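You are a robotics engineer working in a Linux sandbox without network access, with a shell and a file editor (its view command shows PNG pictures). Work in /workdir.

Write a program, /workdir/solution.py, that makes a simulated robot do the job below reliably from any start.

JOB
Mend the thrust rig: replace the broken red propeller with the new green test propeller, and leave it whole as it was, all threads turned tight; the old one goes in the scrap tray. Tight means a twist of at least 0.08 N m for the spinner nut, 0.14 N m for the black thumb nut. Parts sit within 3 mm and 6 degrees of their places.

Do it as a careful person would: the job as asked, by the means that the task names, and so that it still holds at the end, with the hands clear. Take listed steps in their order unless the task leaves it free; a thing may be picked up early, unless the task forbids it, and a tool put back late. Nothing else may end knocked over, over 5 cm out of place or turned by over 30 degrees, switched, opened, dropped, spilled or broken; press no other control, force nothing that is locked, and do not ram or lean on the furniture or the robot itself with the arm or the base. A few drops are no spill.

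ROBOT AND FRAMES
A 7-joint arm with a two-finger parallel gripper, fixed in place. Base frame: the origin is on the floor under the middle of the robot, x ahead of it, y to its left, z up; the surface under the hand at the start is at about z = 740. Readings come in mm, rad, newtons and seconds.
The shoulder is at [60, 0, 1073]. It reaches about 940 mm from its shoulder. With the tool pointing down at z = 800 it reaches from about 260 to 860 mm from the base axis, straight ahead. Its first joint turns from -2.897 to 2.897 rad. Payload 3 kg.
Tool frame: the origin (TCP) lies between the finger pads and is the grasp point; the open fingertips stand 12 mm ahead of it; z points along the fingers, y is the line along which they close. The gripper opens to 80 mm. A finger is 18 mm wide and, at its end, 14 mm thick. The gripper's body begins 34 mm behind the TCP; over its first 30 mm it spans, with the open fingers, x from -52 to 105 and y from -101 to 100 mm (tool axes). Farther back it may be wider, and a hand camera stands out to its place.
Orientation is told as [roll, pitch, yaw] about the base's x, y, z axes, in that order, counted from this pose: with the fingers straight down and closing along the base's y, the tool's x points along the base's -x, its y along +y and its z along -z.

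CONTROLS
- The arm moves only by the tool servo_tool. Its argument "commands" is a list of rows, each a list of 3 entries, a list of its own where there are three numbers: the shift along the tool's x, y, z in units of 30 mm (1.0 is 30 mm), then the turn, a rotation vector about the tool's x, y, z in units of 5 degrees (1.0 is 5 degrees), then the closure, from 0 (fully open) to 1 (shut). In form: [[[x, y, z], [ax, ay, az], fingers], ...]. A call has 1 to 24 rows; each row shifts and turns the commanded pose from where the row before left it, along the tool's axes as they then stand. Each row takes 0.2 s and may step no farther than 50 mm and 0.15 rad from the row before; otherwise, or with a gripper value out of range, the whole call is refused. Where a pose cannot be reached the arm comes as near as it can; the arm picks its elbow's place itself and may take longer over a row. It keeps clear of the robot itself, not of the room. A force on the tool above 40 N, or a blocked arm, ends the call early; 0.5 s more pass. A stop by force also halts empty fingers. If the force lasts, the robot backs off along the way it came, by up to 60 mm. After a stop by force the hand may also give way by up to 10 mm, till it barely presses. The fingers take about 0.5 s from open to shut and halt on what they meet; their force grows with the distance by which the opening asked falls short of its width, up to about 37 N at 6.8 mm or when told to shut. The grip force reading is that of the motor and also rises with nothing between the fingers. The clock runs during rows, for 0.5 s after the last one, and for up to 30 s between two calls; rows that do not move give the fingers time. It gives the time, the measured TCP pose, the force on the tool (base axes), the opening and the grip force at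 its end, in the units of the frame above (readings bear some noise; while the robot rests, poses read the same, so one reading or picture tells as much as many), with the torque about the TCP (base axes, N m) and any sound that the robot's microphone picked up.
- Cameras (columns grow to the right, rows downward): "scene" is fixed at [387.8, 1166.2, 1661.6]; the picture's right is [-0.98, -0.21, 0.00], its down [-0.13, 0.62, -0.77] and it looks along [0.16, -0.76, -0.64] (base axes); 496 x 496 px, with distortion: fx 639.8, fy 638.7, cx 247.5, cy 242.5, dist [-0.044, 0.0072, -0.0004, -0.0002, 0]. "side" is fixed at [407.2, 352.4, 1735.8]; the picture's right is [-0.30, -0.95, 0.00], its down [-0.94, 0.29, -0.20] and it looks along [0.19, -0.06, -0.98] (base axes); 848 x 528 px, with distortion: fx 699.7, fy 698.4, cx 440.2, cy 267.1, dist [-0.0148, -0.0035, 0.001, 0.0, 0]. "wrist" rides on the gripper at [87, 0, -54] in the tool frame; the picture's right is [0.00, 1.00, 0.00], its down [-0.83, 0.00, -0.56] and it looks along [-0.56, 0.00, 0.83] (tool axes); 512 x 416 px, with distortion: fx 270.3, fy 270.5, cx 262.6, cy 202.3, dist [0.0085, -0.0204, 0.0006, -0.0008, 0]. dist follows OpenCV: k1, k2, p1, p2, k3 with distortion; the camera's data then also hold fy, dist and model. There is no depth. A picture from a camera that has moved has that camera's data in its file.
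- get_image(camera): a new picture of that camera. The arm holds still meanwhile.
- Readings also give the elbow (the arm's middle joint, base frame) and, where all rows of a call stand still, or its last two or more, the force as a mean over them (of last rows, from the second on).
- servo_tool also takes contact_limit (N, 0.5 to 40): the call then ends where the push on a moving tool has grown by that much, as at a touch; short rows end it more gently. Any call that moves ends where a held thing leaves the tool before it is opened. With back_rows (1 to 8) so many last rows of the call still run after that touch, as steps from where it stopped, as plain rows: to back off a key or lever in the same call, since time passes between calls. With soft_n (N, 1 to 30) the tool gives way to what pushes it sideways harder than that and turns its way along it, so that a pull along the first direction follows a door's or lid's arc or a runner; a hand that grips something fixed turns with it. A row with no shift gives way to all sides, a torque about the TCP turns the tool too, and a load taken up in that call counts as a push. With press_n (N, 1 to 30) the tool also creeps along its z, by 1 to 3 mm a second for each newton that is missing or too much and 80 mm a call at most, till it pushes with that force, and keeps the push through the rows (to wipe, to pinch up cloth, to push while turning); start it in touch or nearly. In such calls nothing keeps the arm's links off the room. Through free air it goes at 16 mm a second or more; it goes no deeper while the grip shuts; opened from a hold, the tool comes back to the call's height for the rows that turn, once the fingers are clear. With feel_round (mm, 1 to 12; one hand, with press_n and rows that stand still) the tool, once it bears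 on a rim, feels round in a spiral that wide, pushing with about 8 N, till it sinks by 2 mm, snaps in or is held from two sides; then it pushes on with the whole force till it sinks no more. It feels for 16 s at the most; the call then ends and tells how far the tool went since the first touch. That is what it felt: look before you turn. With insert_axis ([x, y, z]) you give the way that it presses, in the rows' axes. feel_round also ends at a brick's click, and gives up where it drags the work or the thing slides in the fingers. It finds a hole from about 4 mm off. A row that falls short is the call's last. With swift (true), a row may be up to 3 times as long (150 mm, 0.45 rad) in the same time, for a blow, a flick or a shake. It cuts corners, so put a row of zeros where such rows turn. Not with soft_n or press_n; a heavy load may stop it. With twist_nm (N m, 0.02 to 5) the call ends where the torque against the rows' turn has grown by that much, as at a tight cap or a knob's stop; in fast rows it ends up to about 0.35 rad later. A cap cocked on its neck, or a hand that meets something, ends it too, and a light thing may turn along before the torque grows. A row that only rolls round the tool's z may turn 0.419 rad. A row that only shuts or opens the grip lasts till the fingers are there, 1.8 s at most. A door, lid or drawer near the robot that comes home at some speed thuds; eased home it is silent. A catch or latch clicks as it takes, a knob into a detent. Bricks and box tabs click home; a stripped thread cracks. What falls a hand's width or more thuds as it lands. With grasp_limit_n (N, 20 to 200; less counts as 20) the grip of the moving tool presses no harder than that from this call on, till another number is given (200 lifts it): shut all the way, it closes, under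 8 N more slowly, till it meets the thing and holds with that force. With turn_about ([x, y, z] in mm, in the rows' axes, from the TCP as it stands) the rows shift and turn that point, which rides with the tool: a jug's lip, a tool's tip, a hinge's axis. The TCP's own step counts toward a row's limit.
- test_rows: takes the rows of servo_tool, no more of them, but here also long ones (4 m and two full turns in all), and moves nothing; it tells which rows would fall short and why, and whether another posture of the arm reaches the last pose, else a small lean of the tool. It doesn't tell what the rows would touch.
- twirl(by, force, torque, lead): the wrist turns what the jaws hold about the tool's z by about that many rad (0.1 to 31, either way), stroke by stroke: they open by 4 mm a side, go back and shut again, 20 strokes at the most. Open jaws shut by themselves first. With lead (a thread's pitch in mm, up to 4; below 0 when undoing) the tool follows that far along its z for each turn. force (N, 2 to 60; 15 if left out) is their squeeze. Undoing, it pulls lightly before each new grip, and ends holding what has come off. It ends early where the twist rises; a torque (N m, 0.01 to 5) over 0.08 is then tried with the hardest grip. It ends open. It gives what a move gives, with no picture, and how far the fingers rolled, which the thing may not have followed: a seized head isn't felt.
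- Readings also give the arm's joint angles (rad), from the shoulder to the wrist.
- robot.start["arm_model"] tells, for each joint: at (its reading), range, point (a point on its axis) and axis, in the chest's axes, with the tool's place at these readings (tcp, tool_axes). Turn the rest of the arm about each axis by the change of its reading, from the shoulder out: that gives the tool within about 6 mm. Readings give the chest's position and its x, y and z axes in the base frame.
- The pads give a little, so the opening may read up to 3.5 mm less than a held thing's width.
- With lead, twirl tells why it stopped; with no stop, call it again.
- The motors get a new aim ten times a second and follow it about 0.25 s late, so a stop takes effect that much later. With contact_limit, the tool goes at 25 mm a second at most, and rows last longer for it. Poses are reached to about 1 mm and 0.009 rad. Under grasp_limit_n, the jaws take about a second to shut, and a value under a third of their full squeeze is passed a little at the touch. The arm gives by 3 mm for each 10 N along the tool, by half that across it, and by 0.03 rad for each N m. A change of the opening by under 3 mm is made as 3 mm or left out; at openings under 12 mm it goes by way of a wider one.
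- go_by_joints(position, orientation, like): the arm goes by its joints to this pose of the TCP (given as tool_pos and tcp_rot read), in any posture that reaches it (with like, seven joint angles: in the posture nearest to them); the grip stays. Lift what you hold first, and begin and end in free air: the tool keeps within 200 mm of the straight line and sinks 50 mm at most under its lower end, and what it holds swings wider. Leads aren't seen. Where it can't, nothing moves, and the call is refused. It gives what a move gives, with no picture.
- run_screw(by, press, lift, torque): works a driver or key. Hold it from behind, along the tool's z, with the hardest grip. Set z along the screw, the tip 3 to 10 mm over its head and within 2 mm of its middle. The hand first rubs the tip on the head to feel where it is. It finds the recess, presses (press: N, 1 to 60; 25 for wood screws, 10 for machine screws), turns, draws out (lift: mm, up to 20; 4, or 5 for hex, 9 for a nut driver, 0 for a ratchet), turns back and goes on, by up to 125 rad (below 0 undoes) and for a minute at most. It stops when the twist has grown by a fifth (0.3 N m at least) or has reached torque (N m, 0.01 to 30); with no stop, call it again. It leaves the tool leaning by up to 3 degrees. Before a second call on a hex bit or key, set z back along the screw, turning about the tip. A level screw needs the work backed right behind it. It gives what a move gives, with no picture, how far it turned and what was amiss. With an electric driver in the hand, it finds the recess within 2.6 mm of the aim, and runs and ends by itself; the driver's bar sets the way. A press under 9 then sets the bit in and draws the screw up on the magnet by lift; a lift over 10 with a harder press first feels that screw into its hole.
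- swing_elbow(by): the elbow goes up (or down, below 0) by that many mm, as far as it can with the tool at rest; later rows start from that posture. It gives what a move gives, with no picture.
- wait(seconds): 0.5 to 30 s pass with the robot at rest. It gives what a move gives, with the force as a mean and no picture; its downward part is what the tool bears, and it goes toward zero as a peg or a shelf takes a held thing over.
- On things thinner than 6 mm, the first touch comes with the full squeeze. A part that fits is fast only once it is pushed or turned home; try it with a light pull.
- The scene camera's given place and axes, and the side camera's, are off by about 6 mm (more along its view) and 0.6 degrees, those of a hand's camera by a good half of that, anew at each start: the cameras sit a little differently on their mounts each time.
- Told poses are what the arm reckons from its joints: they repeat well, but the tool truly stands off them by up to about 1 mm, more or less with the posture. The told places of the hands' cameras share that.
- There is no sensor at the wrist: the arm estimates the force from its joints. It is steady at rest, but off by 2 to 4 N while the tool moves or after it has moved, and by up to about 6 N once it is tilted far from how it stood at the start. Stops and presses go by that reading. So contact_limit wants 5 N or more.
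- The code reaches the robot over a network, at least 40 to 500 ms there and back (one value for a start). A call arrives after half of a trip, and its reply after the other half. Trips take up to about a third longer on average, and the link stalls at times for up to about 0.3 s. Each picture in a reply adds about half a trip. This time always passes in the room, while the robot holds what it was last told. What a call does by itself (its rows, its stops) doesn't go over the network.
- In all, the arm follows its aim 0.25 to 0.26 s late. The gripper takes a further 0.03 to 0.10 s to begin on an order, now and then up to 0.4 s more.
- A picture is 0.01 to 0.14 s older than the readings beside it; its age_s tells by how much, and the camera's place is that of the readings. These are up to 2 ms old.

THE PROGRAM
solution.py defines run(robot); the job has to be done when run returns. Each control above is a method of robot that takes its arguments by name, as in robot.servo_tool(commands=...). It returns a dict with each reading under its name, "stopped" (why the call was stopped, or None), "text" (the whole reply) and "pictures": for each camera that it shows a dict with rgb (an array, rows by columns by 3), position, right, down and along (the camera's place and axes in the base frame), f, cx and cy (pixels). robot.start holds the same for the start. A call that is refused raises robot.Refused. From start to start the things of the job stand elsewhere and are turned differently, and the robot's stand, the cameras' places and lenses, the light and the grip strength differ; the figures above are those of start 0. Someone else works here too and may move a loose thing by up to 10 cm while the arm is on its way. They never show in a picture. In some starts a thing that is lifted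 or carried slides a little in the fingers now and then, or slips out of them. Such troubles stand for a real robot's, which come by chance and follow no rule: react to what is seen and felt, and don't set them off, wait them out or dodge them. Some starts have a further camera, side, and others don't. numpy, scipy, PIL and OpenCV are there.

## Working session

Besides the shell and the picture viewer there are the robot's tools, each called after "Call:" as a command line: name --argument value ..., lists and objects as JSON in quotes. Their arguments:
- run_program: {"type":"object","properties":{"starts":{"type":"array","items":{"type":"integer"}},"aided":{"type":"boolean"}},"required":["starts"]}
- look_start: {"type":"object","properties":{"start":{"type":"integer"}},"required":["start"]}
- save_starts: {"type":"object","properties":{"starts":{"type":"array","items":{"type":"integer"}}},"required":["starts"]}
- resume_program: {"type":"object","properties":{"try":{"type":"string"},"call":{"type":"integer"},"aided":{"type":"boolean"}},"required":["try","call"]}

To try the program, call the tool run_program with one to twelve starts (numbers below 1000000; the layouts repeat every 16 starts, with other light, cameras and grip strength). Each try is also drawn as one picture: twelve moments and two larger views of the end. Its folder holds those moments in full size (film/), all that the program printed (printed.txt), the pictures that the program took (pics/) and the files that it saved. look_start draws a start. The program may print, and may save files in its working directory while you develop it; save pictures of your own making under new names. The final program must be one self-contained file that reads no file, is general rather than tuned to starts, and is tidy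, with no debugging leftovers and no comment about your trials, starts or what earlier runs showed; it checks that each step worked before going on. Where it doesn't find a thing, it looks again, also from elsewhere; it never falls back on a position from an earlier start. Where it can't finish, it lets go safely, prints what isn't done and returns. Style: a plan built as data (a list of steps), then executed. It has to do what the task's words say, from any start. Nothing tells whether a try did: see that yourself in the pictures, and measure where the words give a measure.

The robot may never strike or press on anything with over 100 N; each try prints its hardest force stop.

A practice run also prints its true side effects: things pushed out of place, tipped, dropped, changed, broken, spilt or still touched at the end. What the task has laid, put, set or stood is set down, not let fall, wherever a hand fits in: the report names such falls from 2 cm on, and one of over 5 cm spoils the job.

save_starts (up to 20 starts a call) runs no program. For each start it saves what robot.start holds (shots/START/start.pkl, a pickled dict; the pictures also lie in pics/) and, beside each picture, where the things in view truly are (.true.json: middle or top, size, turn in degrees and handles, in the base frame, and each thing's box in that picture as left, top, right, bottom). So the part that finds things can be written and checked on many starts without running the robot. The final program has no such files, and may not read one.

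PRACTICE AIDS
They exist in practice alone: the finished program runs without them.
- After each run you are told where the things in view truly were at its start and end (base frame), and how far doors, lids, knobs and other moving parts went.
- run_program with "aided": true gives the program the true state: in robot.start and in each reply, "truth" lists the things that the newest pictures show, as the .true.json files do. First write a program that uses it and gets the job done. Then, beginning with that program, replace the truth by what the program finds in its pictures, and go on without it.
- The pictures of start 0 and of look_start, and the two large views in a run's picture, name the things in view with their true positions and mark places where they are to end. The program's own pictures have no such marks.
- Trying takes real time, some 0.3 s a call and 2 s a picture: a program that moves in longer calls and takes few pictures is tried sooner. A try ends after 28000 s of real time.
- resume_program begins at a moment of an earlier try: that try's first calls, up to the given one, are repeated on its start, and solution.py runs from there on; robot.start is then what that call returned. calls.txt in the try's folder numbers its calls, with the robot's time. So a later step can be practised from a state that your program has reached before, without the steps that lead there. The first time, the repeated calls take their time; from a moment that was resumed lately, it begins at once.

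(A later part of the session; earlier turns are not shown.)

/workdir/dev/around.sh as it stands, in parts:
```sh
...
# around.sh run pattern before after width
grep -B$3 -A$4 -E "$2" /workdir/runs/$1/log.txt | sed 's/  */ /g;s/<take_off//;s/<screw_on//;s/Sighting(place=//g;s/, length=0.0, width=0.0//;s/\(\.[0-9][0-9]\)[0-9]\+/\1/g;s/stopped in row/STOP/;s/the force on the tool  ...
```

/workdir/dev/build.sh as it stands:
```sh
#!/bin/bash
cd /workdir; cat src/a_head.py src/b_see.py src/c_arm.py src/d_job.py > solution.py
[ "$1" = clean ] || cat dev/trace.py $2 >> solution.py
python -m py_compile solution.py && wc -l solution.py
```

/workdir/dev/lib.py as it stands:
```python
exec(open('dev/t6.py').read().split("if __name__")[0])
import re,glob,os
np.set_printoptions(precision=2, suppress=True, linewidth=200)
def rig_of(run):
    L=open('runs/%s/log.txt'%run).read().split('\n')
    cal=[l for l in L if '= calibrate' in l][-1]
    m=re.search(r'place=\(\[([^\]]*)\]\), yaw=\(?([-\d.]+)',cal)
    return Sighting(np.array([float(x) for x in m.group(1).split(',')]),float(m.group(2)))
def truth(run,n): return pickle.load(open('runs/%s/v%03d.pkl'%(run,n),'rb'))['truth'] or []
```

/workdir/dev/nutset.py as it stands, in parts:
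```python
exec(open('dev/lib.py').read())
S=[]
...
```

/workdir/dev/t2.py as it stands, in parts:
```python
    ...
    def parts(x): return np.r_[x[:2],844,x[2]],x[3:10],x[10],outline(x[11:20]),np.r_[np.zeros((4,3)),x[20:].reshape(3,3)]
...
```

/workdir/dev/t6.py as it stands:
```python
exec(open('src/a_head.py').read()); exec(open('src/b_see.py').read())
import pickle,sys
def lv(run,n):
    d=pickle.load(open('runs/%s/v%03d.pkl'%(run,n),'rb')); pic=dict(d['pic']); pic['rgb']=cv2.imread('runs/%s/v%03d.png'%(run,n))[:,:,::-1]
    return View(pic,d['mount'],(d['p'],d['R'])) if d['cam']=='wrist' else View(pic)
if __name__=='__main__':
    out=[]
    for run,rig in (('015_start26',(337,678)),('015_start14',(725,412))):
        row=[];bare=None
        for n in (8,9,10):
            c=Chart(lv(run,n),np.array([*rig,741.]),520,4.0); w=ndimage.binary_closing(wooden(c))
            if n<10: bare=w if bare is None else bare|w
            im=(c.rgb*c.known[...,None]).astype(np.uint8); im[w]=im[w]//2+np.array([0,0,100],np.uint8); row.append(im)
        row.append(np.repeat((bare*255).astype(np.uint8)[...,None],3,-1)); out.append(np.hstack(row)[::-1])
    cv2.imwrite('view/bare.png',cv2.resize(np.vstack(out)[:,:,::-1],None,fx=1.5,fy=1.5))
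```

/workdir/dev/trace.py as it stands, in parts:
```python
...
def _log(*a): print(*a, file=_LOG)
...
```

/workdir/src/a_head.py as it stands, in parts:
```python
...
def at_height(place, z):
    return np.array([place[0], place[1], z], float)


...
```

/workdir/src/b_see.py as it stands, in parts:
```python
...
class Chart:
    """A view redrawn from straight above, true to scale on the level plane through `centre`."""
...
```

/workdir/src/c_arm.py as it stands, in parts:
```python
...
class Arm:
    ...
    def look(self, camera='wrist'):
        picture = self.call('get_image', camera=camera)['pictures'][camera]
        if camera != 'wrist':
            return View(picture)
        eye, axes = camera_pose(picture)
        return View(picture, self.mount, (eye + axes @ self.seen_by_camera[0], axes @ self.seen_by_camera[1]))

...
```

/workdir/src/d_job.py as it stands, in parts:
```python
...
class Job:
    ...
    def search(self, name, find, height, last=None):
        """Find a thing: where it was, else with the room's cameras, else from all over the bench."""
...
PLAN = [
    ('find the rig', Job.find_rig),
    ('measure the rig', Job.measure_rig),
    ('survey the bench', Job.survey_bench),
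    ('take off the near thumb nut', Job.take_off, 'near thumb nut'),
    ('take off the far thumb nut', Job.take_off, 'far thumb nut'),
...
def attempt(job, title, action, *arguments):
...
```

View /workdir/view/a.png

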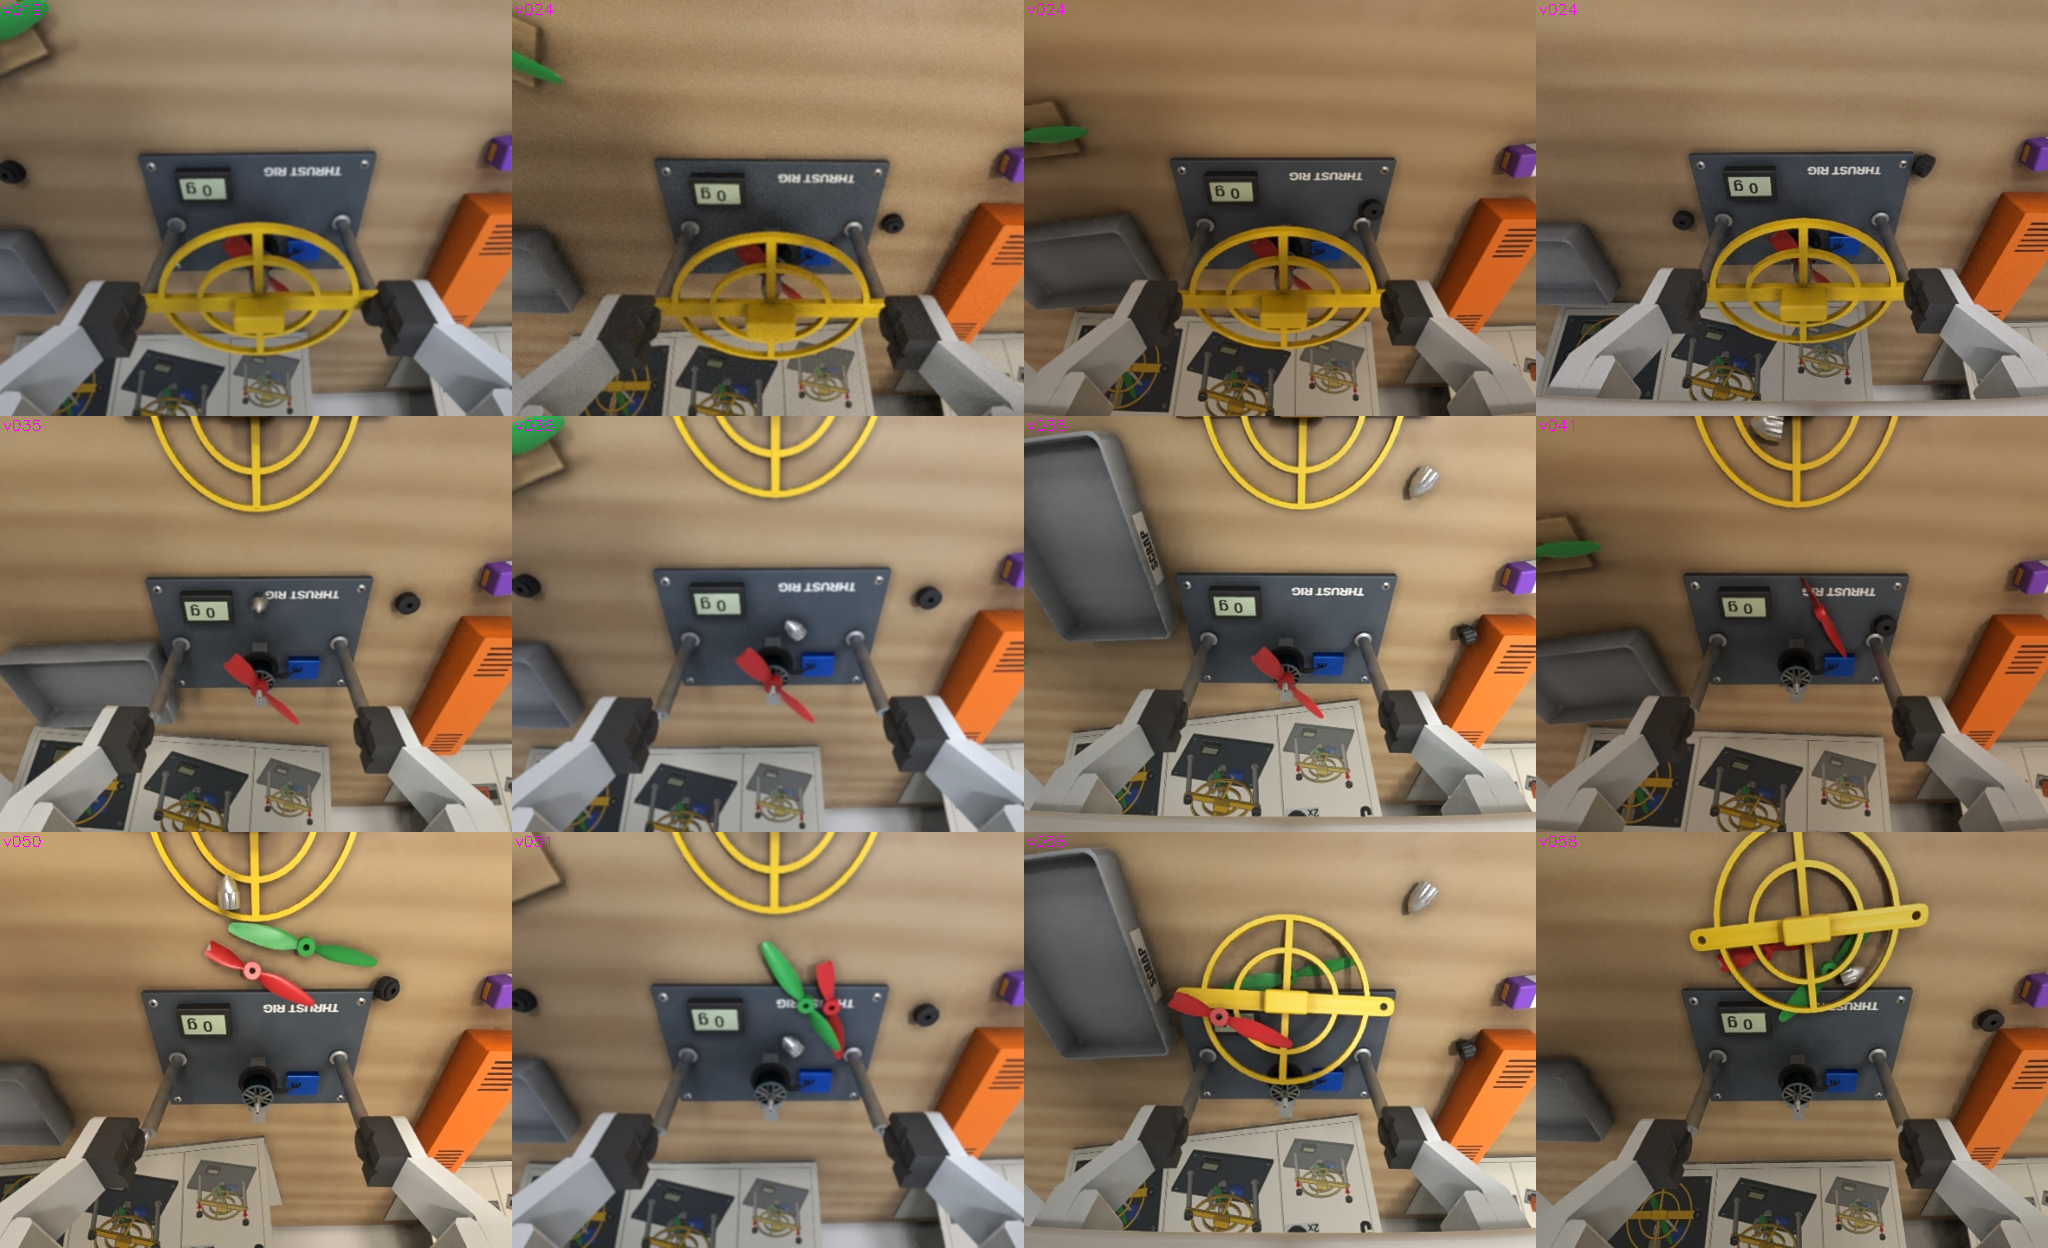

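```bash
cd /workdir
grep -E ' v02[45] ' runs/020_start9/log.txt | cut -c1-100; cat > dev/x5.py <<'E'

def run(robot):
    job=Job(robot); arm=job.arm
    for step in PLAN[:3]: attempt(job,*step)
    n=job.parts['far thumb nut']; n.on_rig=False; n.place=np.array([542,525,740.])
    attempt(job,'x',Job.screw_on,n.name); arm.look(); _log([t for t in arm.now['truth'] if 'thumb' in t['name']])
    arm.look('scene'); _log([t for t in arm.now['truth'] if 'thumb' in t['name']])
E
dev/build.sh dev dev/x5.py; sed -n 1,3p runs/020_start9/calls.txt
```

```text
 141  266.8 v024 look<overview<drop wrist [('p guard', [625, 362, 850], -90, 0), ('spinner n', [625,
 142  266.8 v025 look<drop<<module> scene [('p guard', [625, 362, 850], -90, 0), ('spinner n', [625,
1465 solution.py
1 0.8 s servo_tool
2 1.0 s get_image
3 5.0 s servo_tool
```

Call:
resume_program --try "020_start9" --call 142 --aided true

```text
start 9: the program crashed; ended at 267 s after 0 calls; force stops 0; side effects: none; picture: runs/021_start9/film.png
truly, at the start (base frame, mm): green test propeller middle [499.0, 103.0, 762.0], turned -96.0 degrees; propeller guard middle [625.0, 362.0, 850.0], turned -90.0 degrees; spinner nut middle [625.0, 362.0, 826.0], turned -90.0 degrees; black thumb nut middle [625.0, 280.0, 850.0], turned -90.0 degrees; black thumb nut middle [625.0, 444.0, 850.0], turned -90.0 degrees; broken red propeller middle [634.0, 368.0, 811.0], turned -145.0 degrees; scrap tray top [690.0, 40.0, 744.0], turned -90.0 degrees; propeller peg middle [499.0, 103.0, 753.0], turned -96.0 degrees
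truly, at the end (base frame, mm): green test propeller middle [499.0, 103.0, 762.0], turned -96.0 degrees; propeller guard middle [625.0, 362.0, 850.0], turned -90.0 degrees; spinner nut middle [625.0, 362.0, 826.0], turned -90.0 degrees; black thumb nut middle [584.0, 39.0, 746.0], turned 116.0 degrees; black thumb nut middle [542.0, 525.0, 746.0], turned -157.0 degrees; broken red propeller middle [634.0, 368.0, 811.0], turned -145.0 degrees; scrap tray top [690.0, 40.0, 744.0], turned -90.0 degrees; timer battery middle [550.0, 593.0, 751.0], turned -85.0 degrees; propeller peg middle [499.0, 103.0, 753.0], turned -96.0 degrees; timer cover middle [698.0, 592.0, 758.0], turned 0.0 degrees; thrust rig leaflet middle [907.0, 288.0, 873.0], turned -95.0 degrees; scrap tray middle [690.0, 40.0, 755.0], turned -90.0 degrees
Traceback (most recent call last):
  File "solution.py", line 1461, in run
    job=Job(robot); arm=job.arm
  File "solution.py", line 611, in __init__
    self.arm = Arm(robot)
               ~~~^^^^^^^
  File "solution.py", line 422, in __init__
    eye, axes = camera_pose(robot.start['pictures']['wrist'])
                            ~~~~~~~~~~~~~~~~~~~~~~~^^^^^^^^^
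KeyError: 'wrist'
```

Call:
resume_program --try "020_start9" --call 141 --aided true

```text
start 9: the program ran to its end; ended at 1056 s after 437 calls; force stops 0; side effects: none; picture: runs/022_start9/film.png
truly, at the start (base frame, mm): green test propeller middle [499.0, 103.0, 762.0], turned -96.0 degrees; propeller guard middle [625.0, 362.0, 850.0], turned -90.0 degrees; spinner nut middle [625.0, 362.0, 826.0], turned -90.0 degrees; black thumb nut middle [625.0, 280.0, 850.0], turned -90.0 degrees; black thumb nut middle [625.0, 444.0, 850.0], turned -90.0 degrees; broken red propeller middle [634.0, 368.0, 811.0], turned -145.0 degrees; scrap tray top [690.0, 40.0, 744.0], turned -90.0 degrees; propeller peg middle [499.0, 103.0, 753.0], turned -96.0 degrees
truly, at the end (base frame, mm): green test propeller middle [499.0, 103.0, 762.0], turned -96.0 degrees; propeller guard middle [625.0, 363.0, 850.0], turned -90.0 degrees; spinner nut middle [625.0, 362.0, 826.0], turned -90.0 degrees; black thumb nut middle [584.0, 39.0, 746.0], turned 116.0 degrees; black thumb nut middle [625.0, 444.0, 850.0], turned -104.0 degrees; broken red propeller middle [634.0, 368.0, 811.0], turned -145.0 degrees; scrap tray top [690.0, 40.0, 744.0], turned -90.0 degrees; timer cover middle [698.0, 592.0, 758.0], turned 0.0 degrees; timer battery middle [550.0, 593.0, 751.0], turned -85.0 degrees; thrust rig leaflet middle [907.0, 288.0, 873.0], turned -95.0 degrees; yellow receiver card middle [712.0, 798.0, 763.0], turned -90.0 degrees; propeller peg middle [499.0, 103.0, 753.0], turned -96.0 degrees; scrap tray middle [690.0, 40.0, 755.0], turned -90.0 degrees
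x: the far thumb nut did not take the thread
x: the far thumb nut did not take the thread
x: the far thumb nut does not get tight
```

```bash
cd /workdir && sed -n '/#### x/,$p' runs/022_start9/log.txt | grep -E '= touch|comes_free (True|False)|!!!!|v0.. look<(start|let|screw|look_at<search)|tilt|= turn_nut True|= feel' | sed 's/  */ /g;s/(.p guard[^)]*),\? \?//' | cut -c1-170 | uniq -c | head -70; tail -3 runs/022_start9/log.txt | cut -c1-900
```

```text
      1  37 326.6 v014 look<look_at<search wrist [('black thu', [542, 525, 746], -157, 180), ('timer bat', [550, 593, 751], -85, 0)]
      1  39 328.1 v015 look<look_at<search wrist [('black thu', [542, 525, 746], -157, 180), ('timer bat', [550, 593, 751], -85, 0)]
      1  = touch 753.6
      1  59 369.0 v020 look<look_at<search wrist 
      1  79 404.4 v024 look<start_thread<screw_on wrist [('spinner n', [625, 362, 826], -90, 0), ('black thu', [626, 445, 863], -131, 180), ('broken re', [634, 368, 811], -145, 0
      1  = touch 859.0
      1  = comes_free True
      1  92 427.0 v025 look<start_thread<screw_on wrist [('spinner n', [625, 362, 826], -90, 0), ('black thu', [626, 444, 862], -131, 180), ('broken re', [634, 368, 811], -145, 0
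      1  = touch 858.9
      1  = comes_free True
      1  102 445.0 v026 look<start_thread<screw_on wrist [('spinner n', [625, 362, 826], -90, 0), ('black thu', [626, 445, 863], -131, 180), ('broken re', [634, 368, 811], -145, 
      1  = touch None
      1  111 458.8 v027 look<start_thread<screw_on wrist [('spinner n', [625, 362, 826], -90, 0), ('black thu', [625, 443, 863], -131, 180), ('broken re', [634, 368, 811], -145, 
      1  = touch 859.1
      1  = comes_free True
      1  124 481.0 v028 look<start_thread<screw_on wrist [('spinner n', [625, 362, 826], -90, 0), ('black thu', [624, 445, 863], -131, 180), ('broken re', [634, 368, 811], -145, 
      1  = touch None
      1  129 488.9 v029 look<start_thread<screw_on wrist [('spinner n', [625, 362, 826], -90, 0), ('black thu', [626, 444, 863], -131, 180), ('broken re', [634, 368, 811], -145, 
      1  = touch 859.5
      1  = comes_free True
      1 !!!! x: the far thumb nut did not take the thread
      1  = touch 754.2
      1  150 525.8 v033 look<look_at<search wrist [('black thu', [416, 202, 746], 97, 180)]
      1  170 560.9 v037 look<start_thread<screw_on wrist [('spinner n', [625, 362, 826], -90, 0), ('black thu', [625, 443, 863], 123, 180), ('broken re', [634, 368, 811], -145, 0
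      1  = touch None
      1  176 570.3 v038 look<start_thread<screw_on wrist [('spinner n', [625, 362, 826], -90, 0), ('black thu', [625, 444, 863], 123, 180), ('broken re', [634, 368, 811], -145, 0
      1  = touch 858.7
      1  = comes_free True
      1  189 592.8 v039 look<start_thread<screw_on wrist [('spinner n', [625, 362, 826], -90, 0), ('black thu', [626, 444, 863], 123, 180), ('broken re', [634, 368, 811], -145, 0
      1  = touch None
      1  197 604.3 v040 look<start_thread<screw_on wrist [('spinner n', [625, 362, 826], -90, 0), ('black thu', [624, 443, 863], 123, 180), ('broken re', [634, 368, 811], -145, 0
      1  = touch None
      1  204 615.1 v041 look<start_thread<screw_on wrist [('spinner n', [625, 362, 826], -90, 0), ('black thu', [624, 444, 863], 124, 180), ('broken re', [634, 368, 811], -145, 0
      1  = touch None
      1  212 627.5 v042 look<start_thread<screw_on wrist [('spinner n', [625, 362, 826], -90, 0), ('black thu', [626, 443, 863], 124, 180), ('broken re', [634, 368, 811], -145, 0
      1  = touch 866.6
      1 !!!! x: the far thumb nut did not take the thread
      1  = touch 754.1
      1  230 659.2 v046 look<look_at<search wrist 
      1  249 692.6 v050 look<start_thread<screw_on wrist [('spinner n', [625, 362, 826], -90, 0), ('black thu', [625, 444, 863], 151, 179), ('broken re', [634, 368, 811], -145, 0
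      1  = touch 860.0
      1  = comes_free True
      1  262 714.7 v051 look<start_thread<screw_on wrist [('spinner n', [625, 362, 826], -90, 0), ('black thu', [626, 443, 862], 151, 180), ('broken re', [634, 368, 811], -145, 0
      1  = touch None
      1  268 723.9 v052 look<start_thread<screw_on wrist [('spinner n', [625, 362, 826], -90, 0), ('black thu', [626, 445, 863], 150, 180), ('broken re', [634, 368, 811], -145, 0
      1  = touch None
      1  279 739.6 v053 look<start_thread<screw_on wrist [('spinner n', [625, 362, 826], -90, 0), ('black thu', [624, 443, 863], 150, 180), ('broken re', [634, 368, 811], -145, 0
      1  = touch 860.1
      1  = comes_free True
      1  292 761.7 v054 look<start_thread<screw_on wrist [('spinner n', [625, 362, 826], -90, 0), ('black thu', [625, 445, 862], 150, 180), ('broken re', [634, 368, 811], -145, 0
      1  = touch 860.0
      1  = comes_free False
      1 !!!! x: the far thumb nut does not get tight
      1  = turn_nut True
      1  = touch 869.1
      1  = feel_top 857.1
      2 [{'name': 'black thumb nut', 'centre': [584.0, 39.0, 746.0], 'size': [21.0, 20.0, 12.0], 'yaw': 116.0, 'tilt': 0, 'foot_top_z': [740.0, 752.0]}, {'name': 'black thumb nut
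[{'name': 'black thumb nut', 'centre': [584.0, 39.0, 746.0], 'size': [21.0, 20.0, 12.0], 'yaw': 116.0, 'tilt': 0, 'foot_top_z': [740.0, 752.0]}, {'name': 'black thumb nut', 'centre': [625.0, 444.0, 850.0], 'size': [21.0, 20.0, 12.0], 'yaw': -104.0, 'tilt': 180, 'foot_top_z': [844.0, 856.0]}]
 437 1055.0 v059 look<<module><_run_code scene [('p guard', [625, 363, 850], -90, 0), ('spinner n', [625, 362, 826], -90, 0), ('black thu', [625, 444, 850], -104, 180), ('broken re', [634, 368, 811], -145, 0)]
[{'name': 'black thumb nut', 'centre': [584.0, 39.0, 746.0], 'size': [21.0, 20.0, 12.0], 'yaw': 116.0, 'tilt': 0, 'foot_top_z': [740.0, 752.0]}, {'name': 'black thumb nut', 'centre': [625.0, 444.0, 850.0], 'size': [21.0, 20.0, 12.0], 'yaw': -104.0, 'tilt': 180, 'foot_top_z': [844.0, 856.0]}]
```

```bash
cd /workdir && sed -n '/ v024 /,/ v027 /p' runs/022_start9/log.txt | sed 's/  */ /g;s/(.p guard[^)]*),\? \?//;s/<screw_on//;s/stopped in row/STOP/;s/the force on the tool changed by.*/(contact)/' | grep -v settle | cut -c1-150; echo ...;  sed -n '/ v054 /,$p' runs/022_start9/log.txt | sed 's/  */ /g;s/(.p guard[^)]*),\? \?//;s/(.spinner[^)]*),\? \?//;s/<screw_on//;s/stopped in row/STOP/;s/the torque grew.*/(twist)/' | grep -E 'turn_nut<|!!!!|v0|comes' | cut -c1-150
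```

```text
 79 404.4 v024 look<start_thread wrist [('spinner n', [625, 362, 826], -90, 0), ('black thu', [626, 445, 863], -131, 180), ('broken re', [634, 368, 81
 80 408.6 touch<start_thread conta=5 [625.4 444.1 859.1] y1.11 [0.1 0.2] F [1. 0.4 3.4] Tz 0.08 op 20.1 g 37.7 
 81 409.6 touch<start_thread [625.6 444.2 859. ] y1.11 [0.1 0.2] F [-0.3 -0.2 6.9] Tz 0.07 op 20.1 g 37.6 
 82 410.5 touch<start_thread [625.5 444.1 859.1] y1.11 [0.1 0.2] F [1.2 0.7 3.9] Tz 0.07 op 20.1 g 37.5 
 = touch 859.0
 83 412.4 turn_nut<start_thread [625.6 444.1 859.1] y-1.18 [ 0.1 -0.1] F [1.3 0.4 2.5] Tz -0.11 op 20.1 g 37.8 
 = turn_nut False
 84 414.1 comes_free<start_thread [625.4 443.8 861.9] y-1.18 [ 0.4 -0. ] F [ 1.1 -0.4 3.4] Tz -0.21 op 20.1 g 37.9 
 85 415.0 comes_free<start_thread [625.5 443.8 859.3] y-1.18 [ 0.4 -0. ] F [ 1.5 -1.2 3.6] Tz -0.24 op 20.1 g 37.2 
 = comes_free True
 86 416.9 creep<start_thread conta=12 [625.4 443.8 877.4] y-1.18 [ 0.4 -0. ] F [ 1.2 -0.3 2.1] Tz -0.08 op 20.1 g 37.5 
 87 421.2 creep<close_in<start_thread conta=12 [625.9 444.3 870.9] y1.11 [-0.2 -0. ] F [1.7 0.9 2.8] Tz -0.04 op 20.1 g 37.7 
 92 427.0 v025 look<start_thread wrist [('spinner n', [625, 362, 826], -90, 0), ('black thu', [626, 444, 862], -131, 180), ('broken re', [634, 368, 81
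 93 431.2 touch<start_thread conta=5 [625.4 444.4 858.9] y1.11 [-0.2 -0.1] F [2.2 2.5 4.3] Tz 0.03 op 20.1 g 37.4 
 94 432.3 touch<start_thread [625.4 444.4 858.9] y1.11 [-0.2 -0.1] F [1.7 2. 6.6] Tz 0.05 op 20.1 g 37.3 
 95 433.1 touch<start_thread [625.4 444.4 858.9] y1.11 [-0.2 -0.1] F [2.4 2.6 4.9] Tz 0.03 op 20.1 g 37.6 
 = touch 858.9
 96 435.0 turn_nut<start_thread [625.5 444.1 859. ] y-1.20 [ 0.1 -0.2] F [0. 1.3 5.8] Tz -0.22 op 20.1 g 37.6 
 = turn_nut False
 97 436.7 comes_free<start_thread [625.4 444.2 861.2] y-1.19 [ 0.1 -0.2] F [-0.3 1. 3.4] Tz -0.24 op 20.1 g 37.6 
 98 437.5 comes_free<start_thread [625. 444.4 859. ] y-1.19 [ 0.1 -0.2] F [-0.3 1.4 4.8] Tz -0.17 op 20.1 g 37.8 
 = comes_free True
 99 439.2 creep<start_thread conta=12 [625.1 443.8 876.3] y-1.19 [ 0.1 -0.2] F [ 1.4 -0.3 0.9] Tz -0.11 op 20.1 g 38.0 
 100 443.5 creep<close_in<start_thread conta=12 [627. 445.1 871.4] y1.12 [-0.2 0.1] F [0.1 0.5 2.7] Tz -0.01 op 20.1 g 37.3 
 102 445.0 v026 look<start_thread wrist [('spinner n', [625, 362, 826], -90, 0), ('black thu', [626, 445, 863], -131, 180), ('broken re', [634, 368, 8
 103 448.9 touch<start_thread conta=5 [625.4 444.4 860. ] y1.12 [0.3 0.1] F [-0.4 -2.2 5.3] Tz 0.08 op 20.1 g 37.4 
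 104 450.0 touch<start_thread [625.3 444.5 858.9] y1.12 [0.3 0. ] F [-1.1 -2.6 6.7] Tz 0.04 op 20.1 g 37.1 
 = touch None
 105 451.7 creep<start_thread conta=12 [625.7 444.5 877.4] y1.12 [ 0.4 -0.1] F [ 1.6 -0.4 1.8] Tz 0.00 op 20.1 g 37.1 
 106 453.0 creep<close_in<start_thread conta=12 [625.1 443.1 871. ] y1.12 [-0.3 0.3] F [ 0.9 -0.8 3.2] Tz -0.19 op 20.1 g 37.7 
 111 458.8 v027 look<start_thread wrist [('spinner n', [625, 362, 826], -90, 0), ('black thu', [625, 443, 863], -131, 180), ('broken re', [634, 368, 8
...
 292 761.7 v054 look<start_thread wrist [('black thu', [625, 445, 862], 150, 180), ('broken re', [634, 368, 811], -145, 0)]
 296 769.7 turn_nut<start_thread [625. 444.3 860.1] y-1.19 [0.3 0.1] F [ 4.1 -2.2 5. ] Tz -0.06 op 19.8 g 37.7 
 297 771.4 comes_free<start_thread [625. 444.4 861.1] y-1.19 [0.3 0.1] F [ 4.1 -1.9 1. ] Tz 0.00 op 19.8 g 37.7 
 298 772.3 comes_free<start_thread [624.9 444.1 860.2] y-1.19 [0.3 0.1] F [ 4.2 -2.2 4.1] Tz -0.01 op 19.8 g 37.4 
 = comes_free False
 302 782.7 turn_nut<tighten [625.6 444.1 862.6] y-1.19 [0.2 0.1] F [2.7 0.5 4.1] Tz 0.02 op 19.2 g 19.0 
 305 791.1 turn_nut<tighten [626. 443.4 861.7] y-1.19 [ 0. -0.1] F [2.2 2.3 4.7] Tz -0.06 op 20.1 g 17.6 
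 310 802.7 turn_nut<tighten [625.9 443.2 861.5] y-1.19 [-0.1 0.1] F [3.8 0.5 4.4] Tz -0.05 op 19.5 g 17.9 
 313 811.3 turn_nut<tighten [625.6 443.4 860.3] y-1.19 [0.1 0.2] F [2.5 3. 2.8] Tz -0.10 op 19.5 g 17.8 
 318 822.6 turn_nut<tighten [625.2 443.7 860. ] y-1.19 [-0.1 -0.1] F [2.5 1.1 5. ] Tz 0.10 op 20.1 g 17.2 
 321 831.0 turn_nut<tighten [625. 444. 858.5] y-1.19 [-0.2 -0.2] F [2.8 1.1 5.5] Tz -0.06 op 19.5 g 18.6 
 325 840.9 turn_nut<tighten [625.5 443.7 859.2] y-1.19 [-0. 0.1] F [1.7 1.3 4. ] Tz -0.02 op 20.1 g 18.3 
 328 848.3 turn_nut<pull_up<tighten twist=0.34 [625.9 443.7 858.6] y3.21 [-0. 0.3] F [2.3 0.4 0.7] Tz -0.05 op 19.5 g 39.0 
 332 854.8 turn_nut<pull_up<tighten twist=0.2 [625.2 444. 858.5] y3.81 [ 0.1 -0.1] F [1.7 0.5 1.6] Tz -0.01 op 19.8 g 39.0 
 335 861.3 turn_nut<tighten [625. 443.8 858.3] y-1.19 [-0.1 -0.4] F [2.8 2.4 2.5] Tz 0.02 op 19.8 g 19.2 
 338 869.3 turn_nut<pull_up<tighten twist=0.34 [625.5 444.3 858.6] y3.22 [ 0. -0.] F [1.9 0.2 1.7] Tz 0.08 op 19.5 g 39.3 
 343 877.4 turn_nut<pull_up<tighten twist=0.2 [625.5 444. 858.5] y3.82 [-0.2 0.4] F [ 1. 1.4 -0.4] Tz -0.06 op 19.8 g 39.2 
 346 883.4 turn_nut<tighten [624.7 444.1 858.1] y-1.19 [-0.1 0.1] F [2.6 0.3 2.2] Tz -0.17 op 19.5 g 18.1 
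 351 893.6 turn_nut<pull_up<tighten twist=0.34 [625.5 443.7 858.5] y3.22 [0.3 0. ] F [2.4 0.3 2.3] Tz -0.07 op 20.1 g 39.0 
 354 900.4 turn_nut<pull_up<tighten twist=0.2 [625.9 444.3 858.8] y3.81 [0.1 0.1] F [3.1 1.5 2.4] Tz 0.00 op 19.5 g 39.1 
 357 906.6 turn_nut<tighten [625.6 443.9 858.7] y-1.19 [ 0.1 -0.2] F [2.9 2.5 3. ] Tz 0.10 op 20.1 g 18.9 
 360 914.6 turn_nut<pull_up<tighten twist=0.34 [625.6 444. 858.4] y3.21 [ 0.3 -0.1] F [ 0.7 -0.4 2.2] Tz -0.10 op 19.5 g 39.2 
 363 920.2 turn_nut<pull_up<tighten twist=0.2 [626.1 443.7 858.7] y3.81 [ 0.2 -0.1] F [1.3 2. 0.9] Tz -0.11 op 19.8 g 39.4 
 368 929.1 turn_nut<tighten [625. 443.6 858.5] y-1.18 [-0.2 0.1] F [ 2.5 -0.8 0. ] Tz -0.06 op 20.1 g 19.1 
 371 936.9 turn_nut<pull_up<tighten twist=0.34 [625.3 443.4 858.3] y3.21 [-0.1 -0. ] F [-0.4 1.4 1.2] Tz -0.03 op 19.5 g 38.6 
 376 945.2 turn_nut<pull_up<tighten twist=0.2 [625.8 443.6 859.1] y3.82 [-0.1 0.1] F [1.9 0.8 1.7] Tz -0.12 op 19.8 g 39.1 
!!!! x: the far thumb nut does not get tight
 377 945.2 v055 look wrist [('black thu', [625, 443, 851], -56, 180), ('broken re', [634, 368, 811], -145, 0)]
 384 960.2 turn_nut<tighten [625.3 443.8 858.5] y-1.19 [-0.1 -0.3] F [ 0.7 -0.4 0.5] Tz 0.03 op 19.5 g 18.2 
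 387 967.4 turn_nut<pull_up<tighten twist=0.34 [625.5 443.5 858.6] y3.21 [0.1 0. ] F [1.6 0.8 2.4] Tz 0.13 op 20.1 g 39.0 
 390 972.4 turn_nut<pull_up<tighten twist=0.2 [625.2 443.7 858.5] y3.81 [ 0. -0.] F [1.5 1.8 1.7] Tz -0.01 op 19.2 g 39.1 
 393 978.2 turn_nut<tighten [625.5 443.5 858.2] y-1.19 [ 0.2 -0.1] F [1.8 0.7 1.7] Tz 0.01 op 20.1 g 17.6 
 396 985.8 turn_nut<pull_up<tighten twist=0.34 [625.5 443.5 858.4] y3.21 [ 0.3 -0.2] F [1. 0.5 1.7] Tz 0.08 op 19.5 g 38.9 
 399 991.5 turn_nut<pull_up<tighten twist=0.2 [625.7 444. 858.1] y3.81 [ 0.2 -0.1] F [1.8 1.3 2.4] Tz -0.01 op 19.8 g 38.9 
 403 999.0 turn_nut<tighten [624.4 444. 859.1] y-1.19 [-0.3 -0.1] F [2.5 2. 2.3] Tz 0.10 op 20.1 g 18.6 
 407 1007.7 turn_nut<pull_up<tighten twist=0.34 [625.8 443.3 858. ] y3.21 [0.3 0.2] F [1.2 2.3 1.9] Tz -0.06 op 19.5 g 39.3 
 411 1014.8 turn_nut<pull_up<tighten twist=0.2 [625.5 443.8 858.8] y3.81 [0.1 0.1] F [3.3 0.3 1.8] Tz 0.01 op 19.8 g 39.1 
 415 1022.2 turn_nut<tighten [625.3 443.9 858.8] y-1.20 [ 0.4 -0.2] F [0.9 0.6 2.1] Tz 0.07 op 19.5 g 18.3 
 420 1032.7 turn_nut<pull_up<tighten twist=0.34 [624.8 443.5 858.2] y3.22 [0.1 0.4] F [2.9 0.8 1.2] Tz 0.12 op 20.1 g 39.2 
 423 1038.3 turn_nut<pull_up<tighten twist=0.2 [625.2 443.3 858.1] y3.80 [0.1 0.4] F [2.1 2.4 2. ] Tz 0.24 op 19.2 g 38.7 STOP 8: (twist)
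 424 1038.3 v056 look<tighten wrist [('black thu', [625, 444, 851], -104, 180), ('broken re', [634, 368, 811], -145, 0)]
 427 1041.9 v057 look<tighten wrist [('black thu', [625, 444, 850], -104, 180), ('broken re', [634, 368, 811], -145, 0)]
 436 1055.0 v058 look<<module><_run_code wrist [('black thu', [625, 444, 850], -104, 180), ('broken re', [634, 368, 811], -145, 0)]
 437 1055.0 v059 look<<module><_run_code scene [('black thu', [625, 444, 850], -104, 180), ('broken re', [634, 368, 811], -145, 0)]
```

```bash
cd /workdir
cat > /tmp/t.py <<'E'
exec(open('dev/lib.py').read())
def changed(before,after,centre,half):
    a,b=(Chart(v,centre,half,1.0) for v in (before,after))
    known=a.known&b.known
    la,lb=(np.log(ndimage.gaussian_filter(c.rgb,(1,1,0))+20) for c in (a,b))
    lb=lb-np.median((lb-la)[known],axis=0)
    lo,hi=ndimage.minimum_filter(la,(5,5,1)),ndimage.maximum_filter(la,(5,5,1))
    d=np.maximum(lo-lb,lb-hi).clip(0).max(-1)*known
    return b,d
ims=[]
for run in sorted(os.listdir('runs')):
    if not run.startswith('020'): continue
    rig=rig_of(run); ov=[int(re.search(r' v(\d+) ',l).group(1)) for l in open('runs/%s/log.txt'%run) if 'look<overview' in l]
    row=[]
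    for k in (2,4):
        b,d=changed(lv(run,ov[k]),lv(run,ov[k+1]),at_height(rig.place-[30,0,0],752),165)
        row+= [b.rgb.astype(np.uint8)[:,40:260],np.repeat((d*600).clip(0,255).astype(np.uint8)[...,None],3,-1)[:,40:260]]
    ims.append(np.hstack(row))
cv2.imwrite('view/a.png',np.vstack([np.hstack(ims[i:i+2]) for i in (0,2,4,6)])[:,:,::-1])
E
python /tmp/t.py
```

```text
(no output)
```

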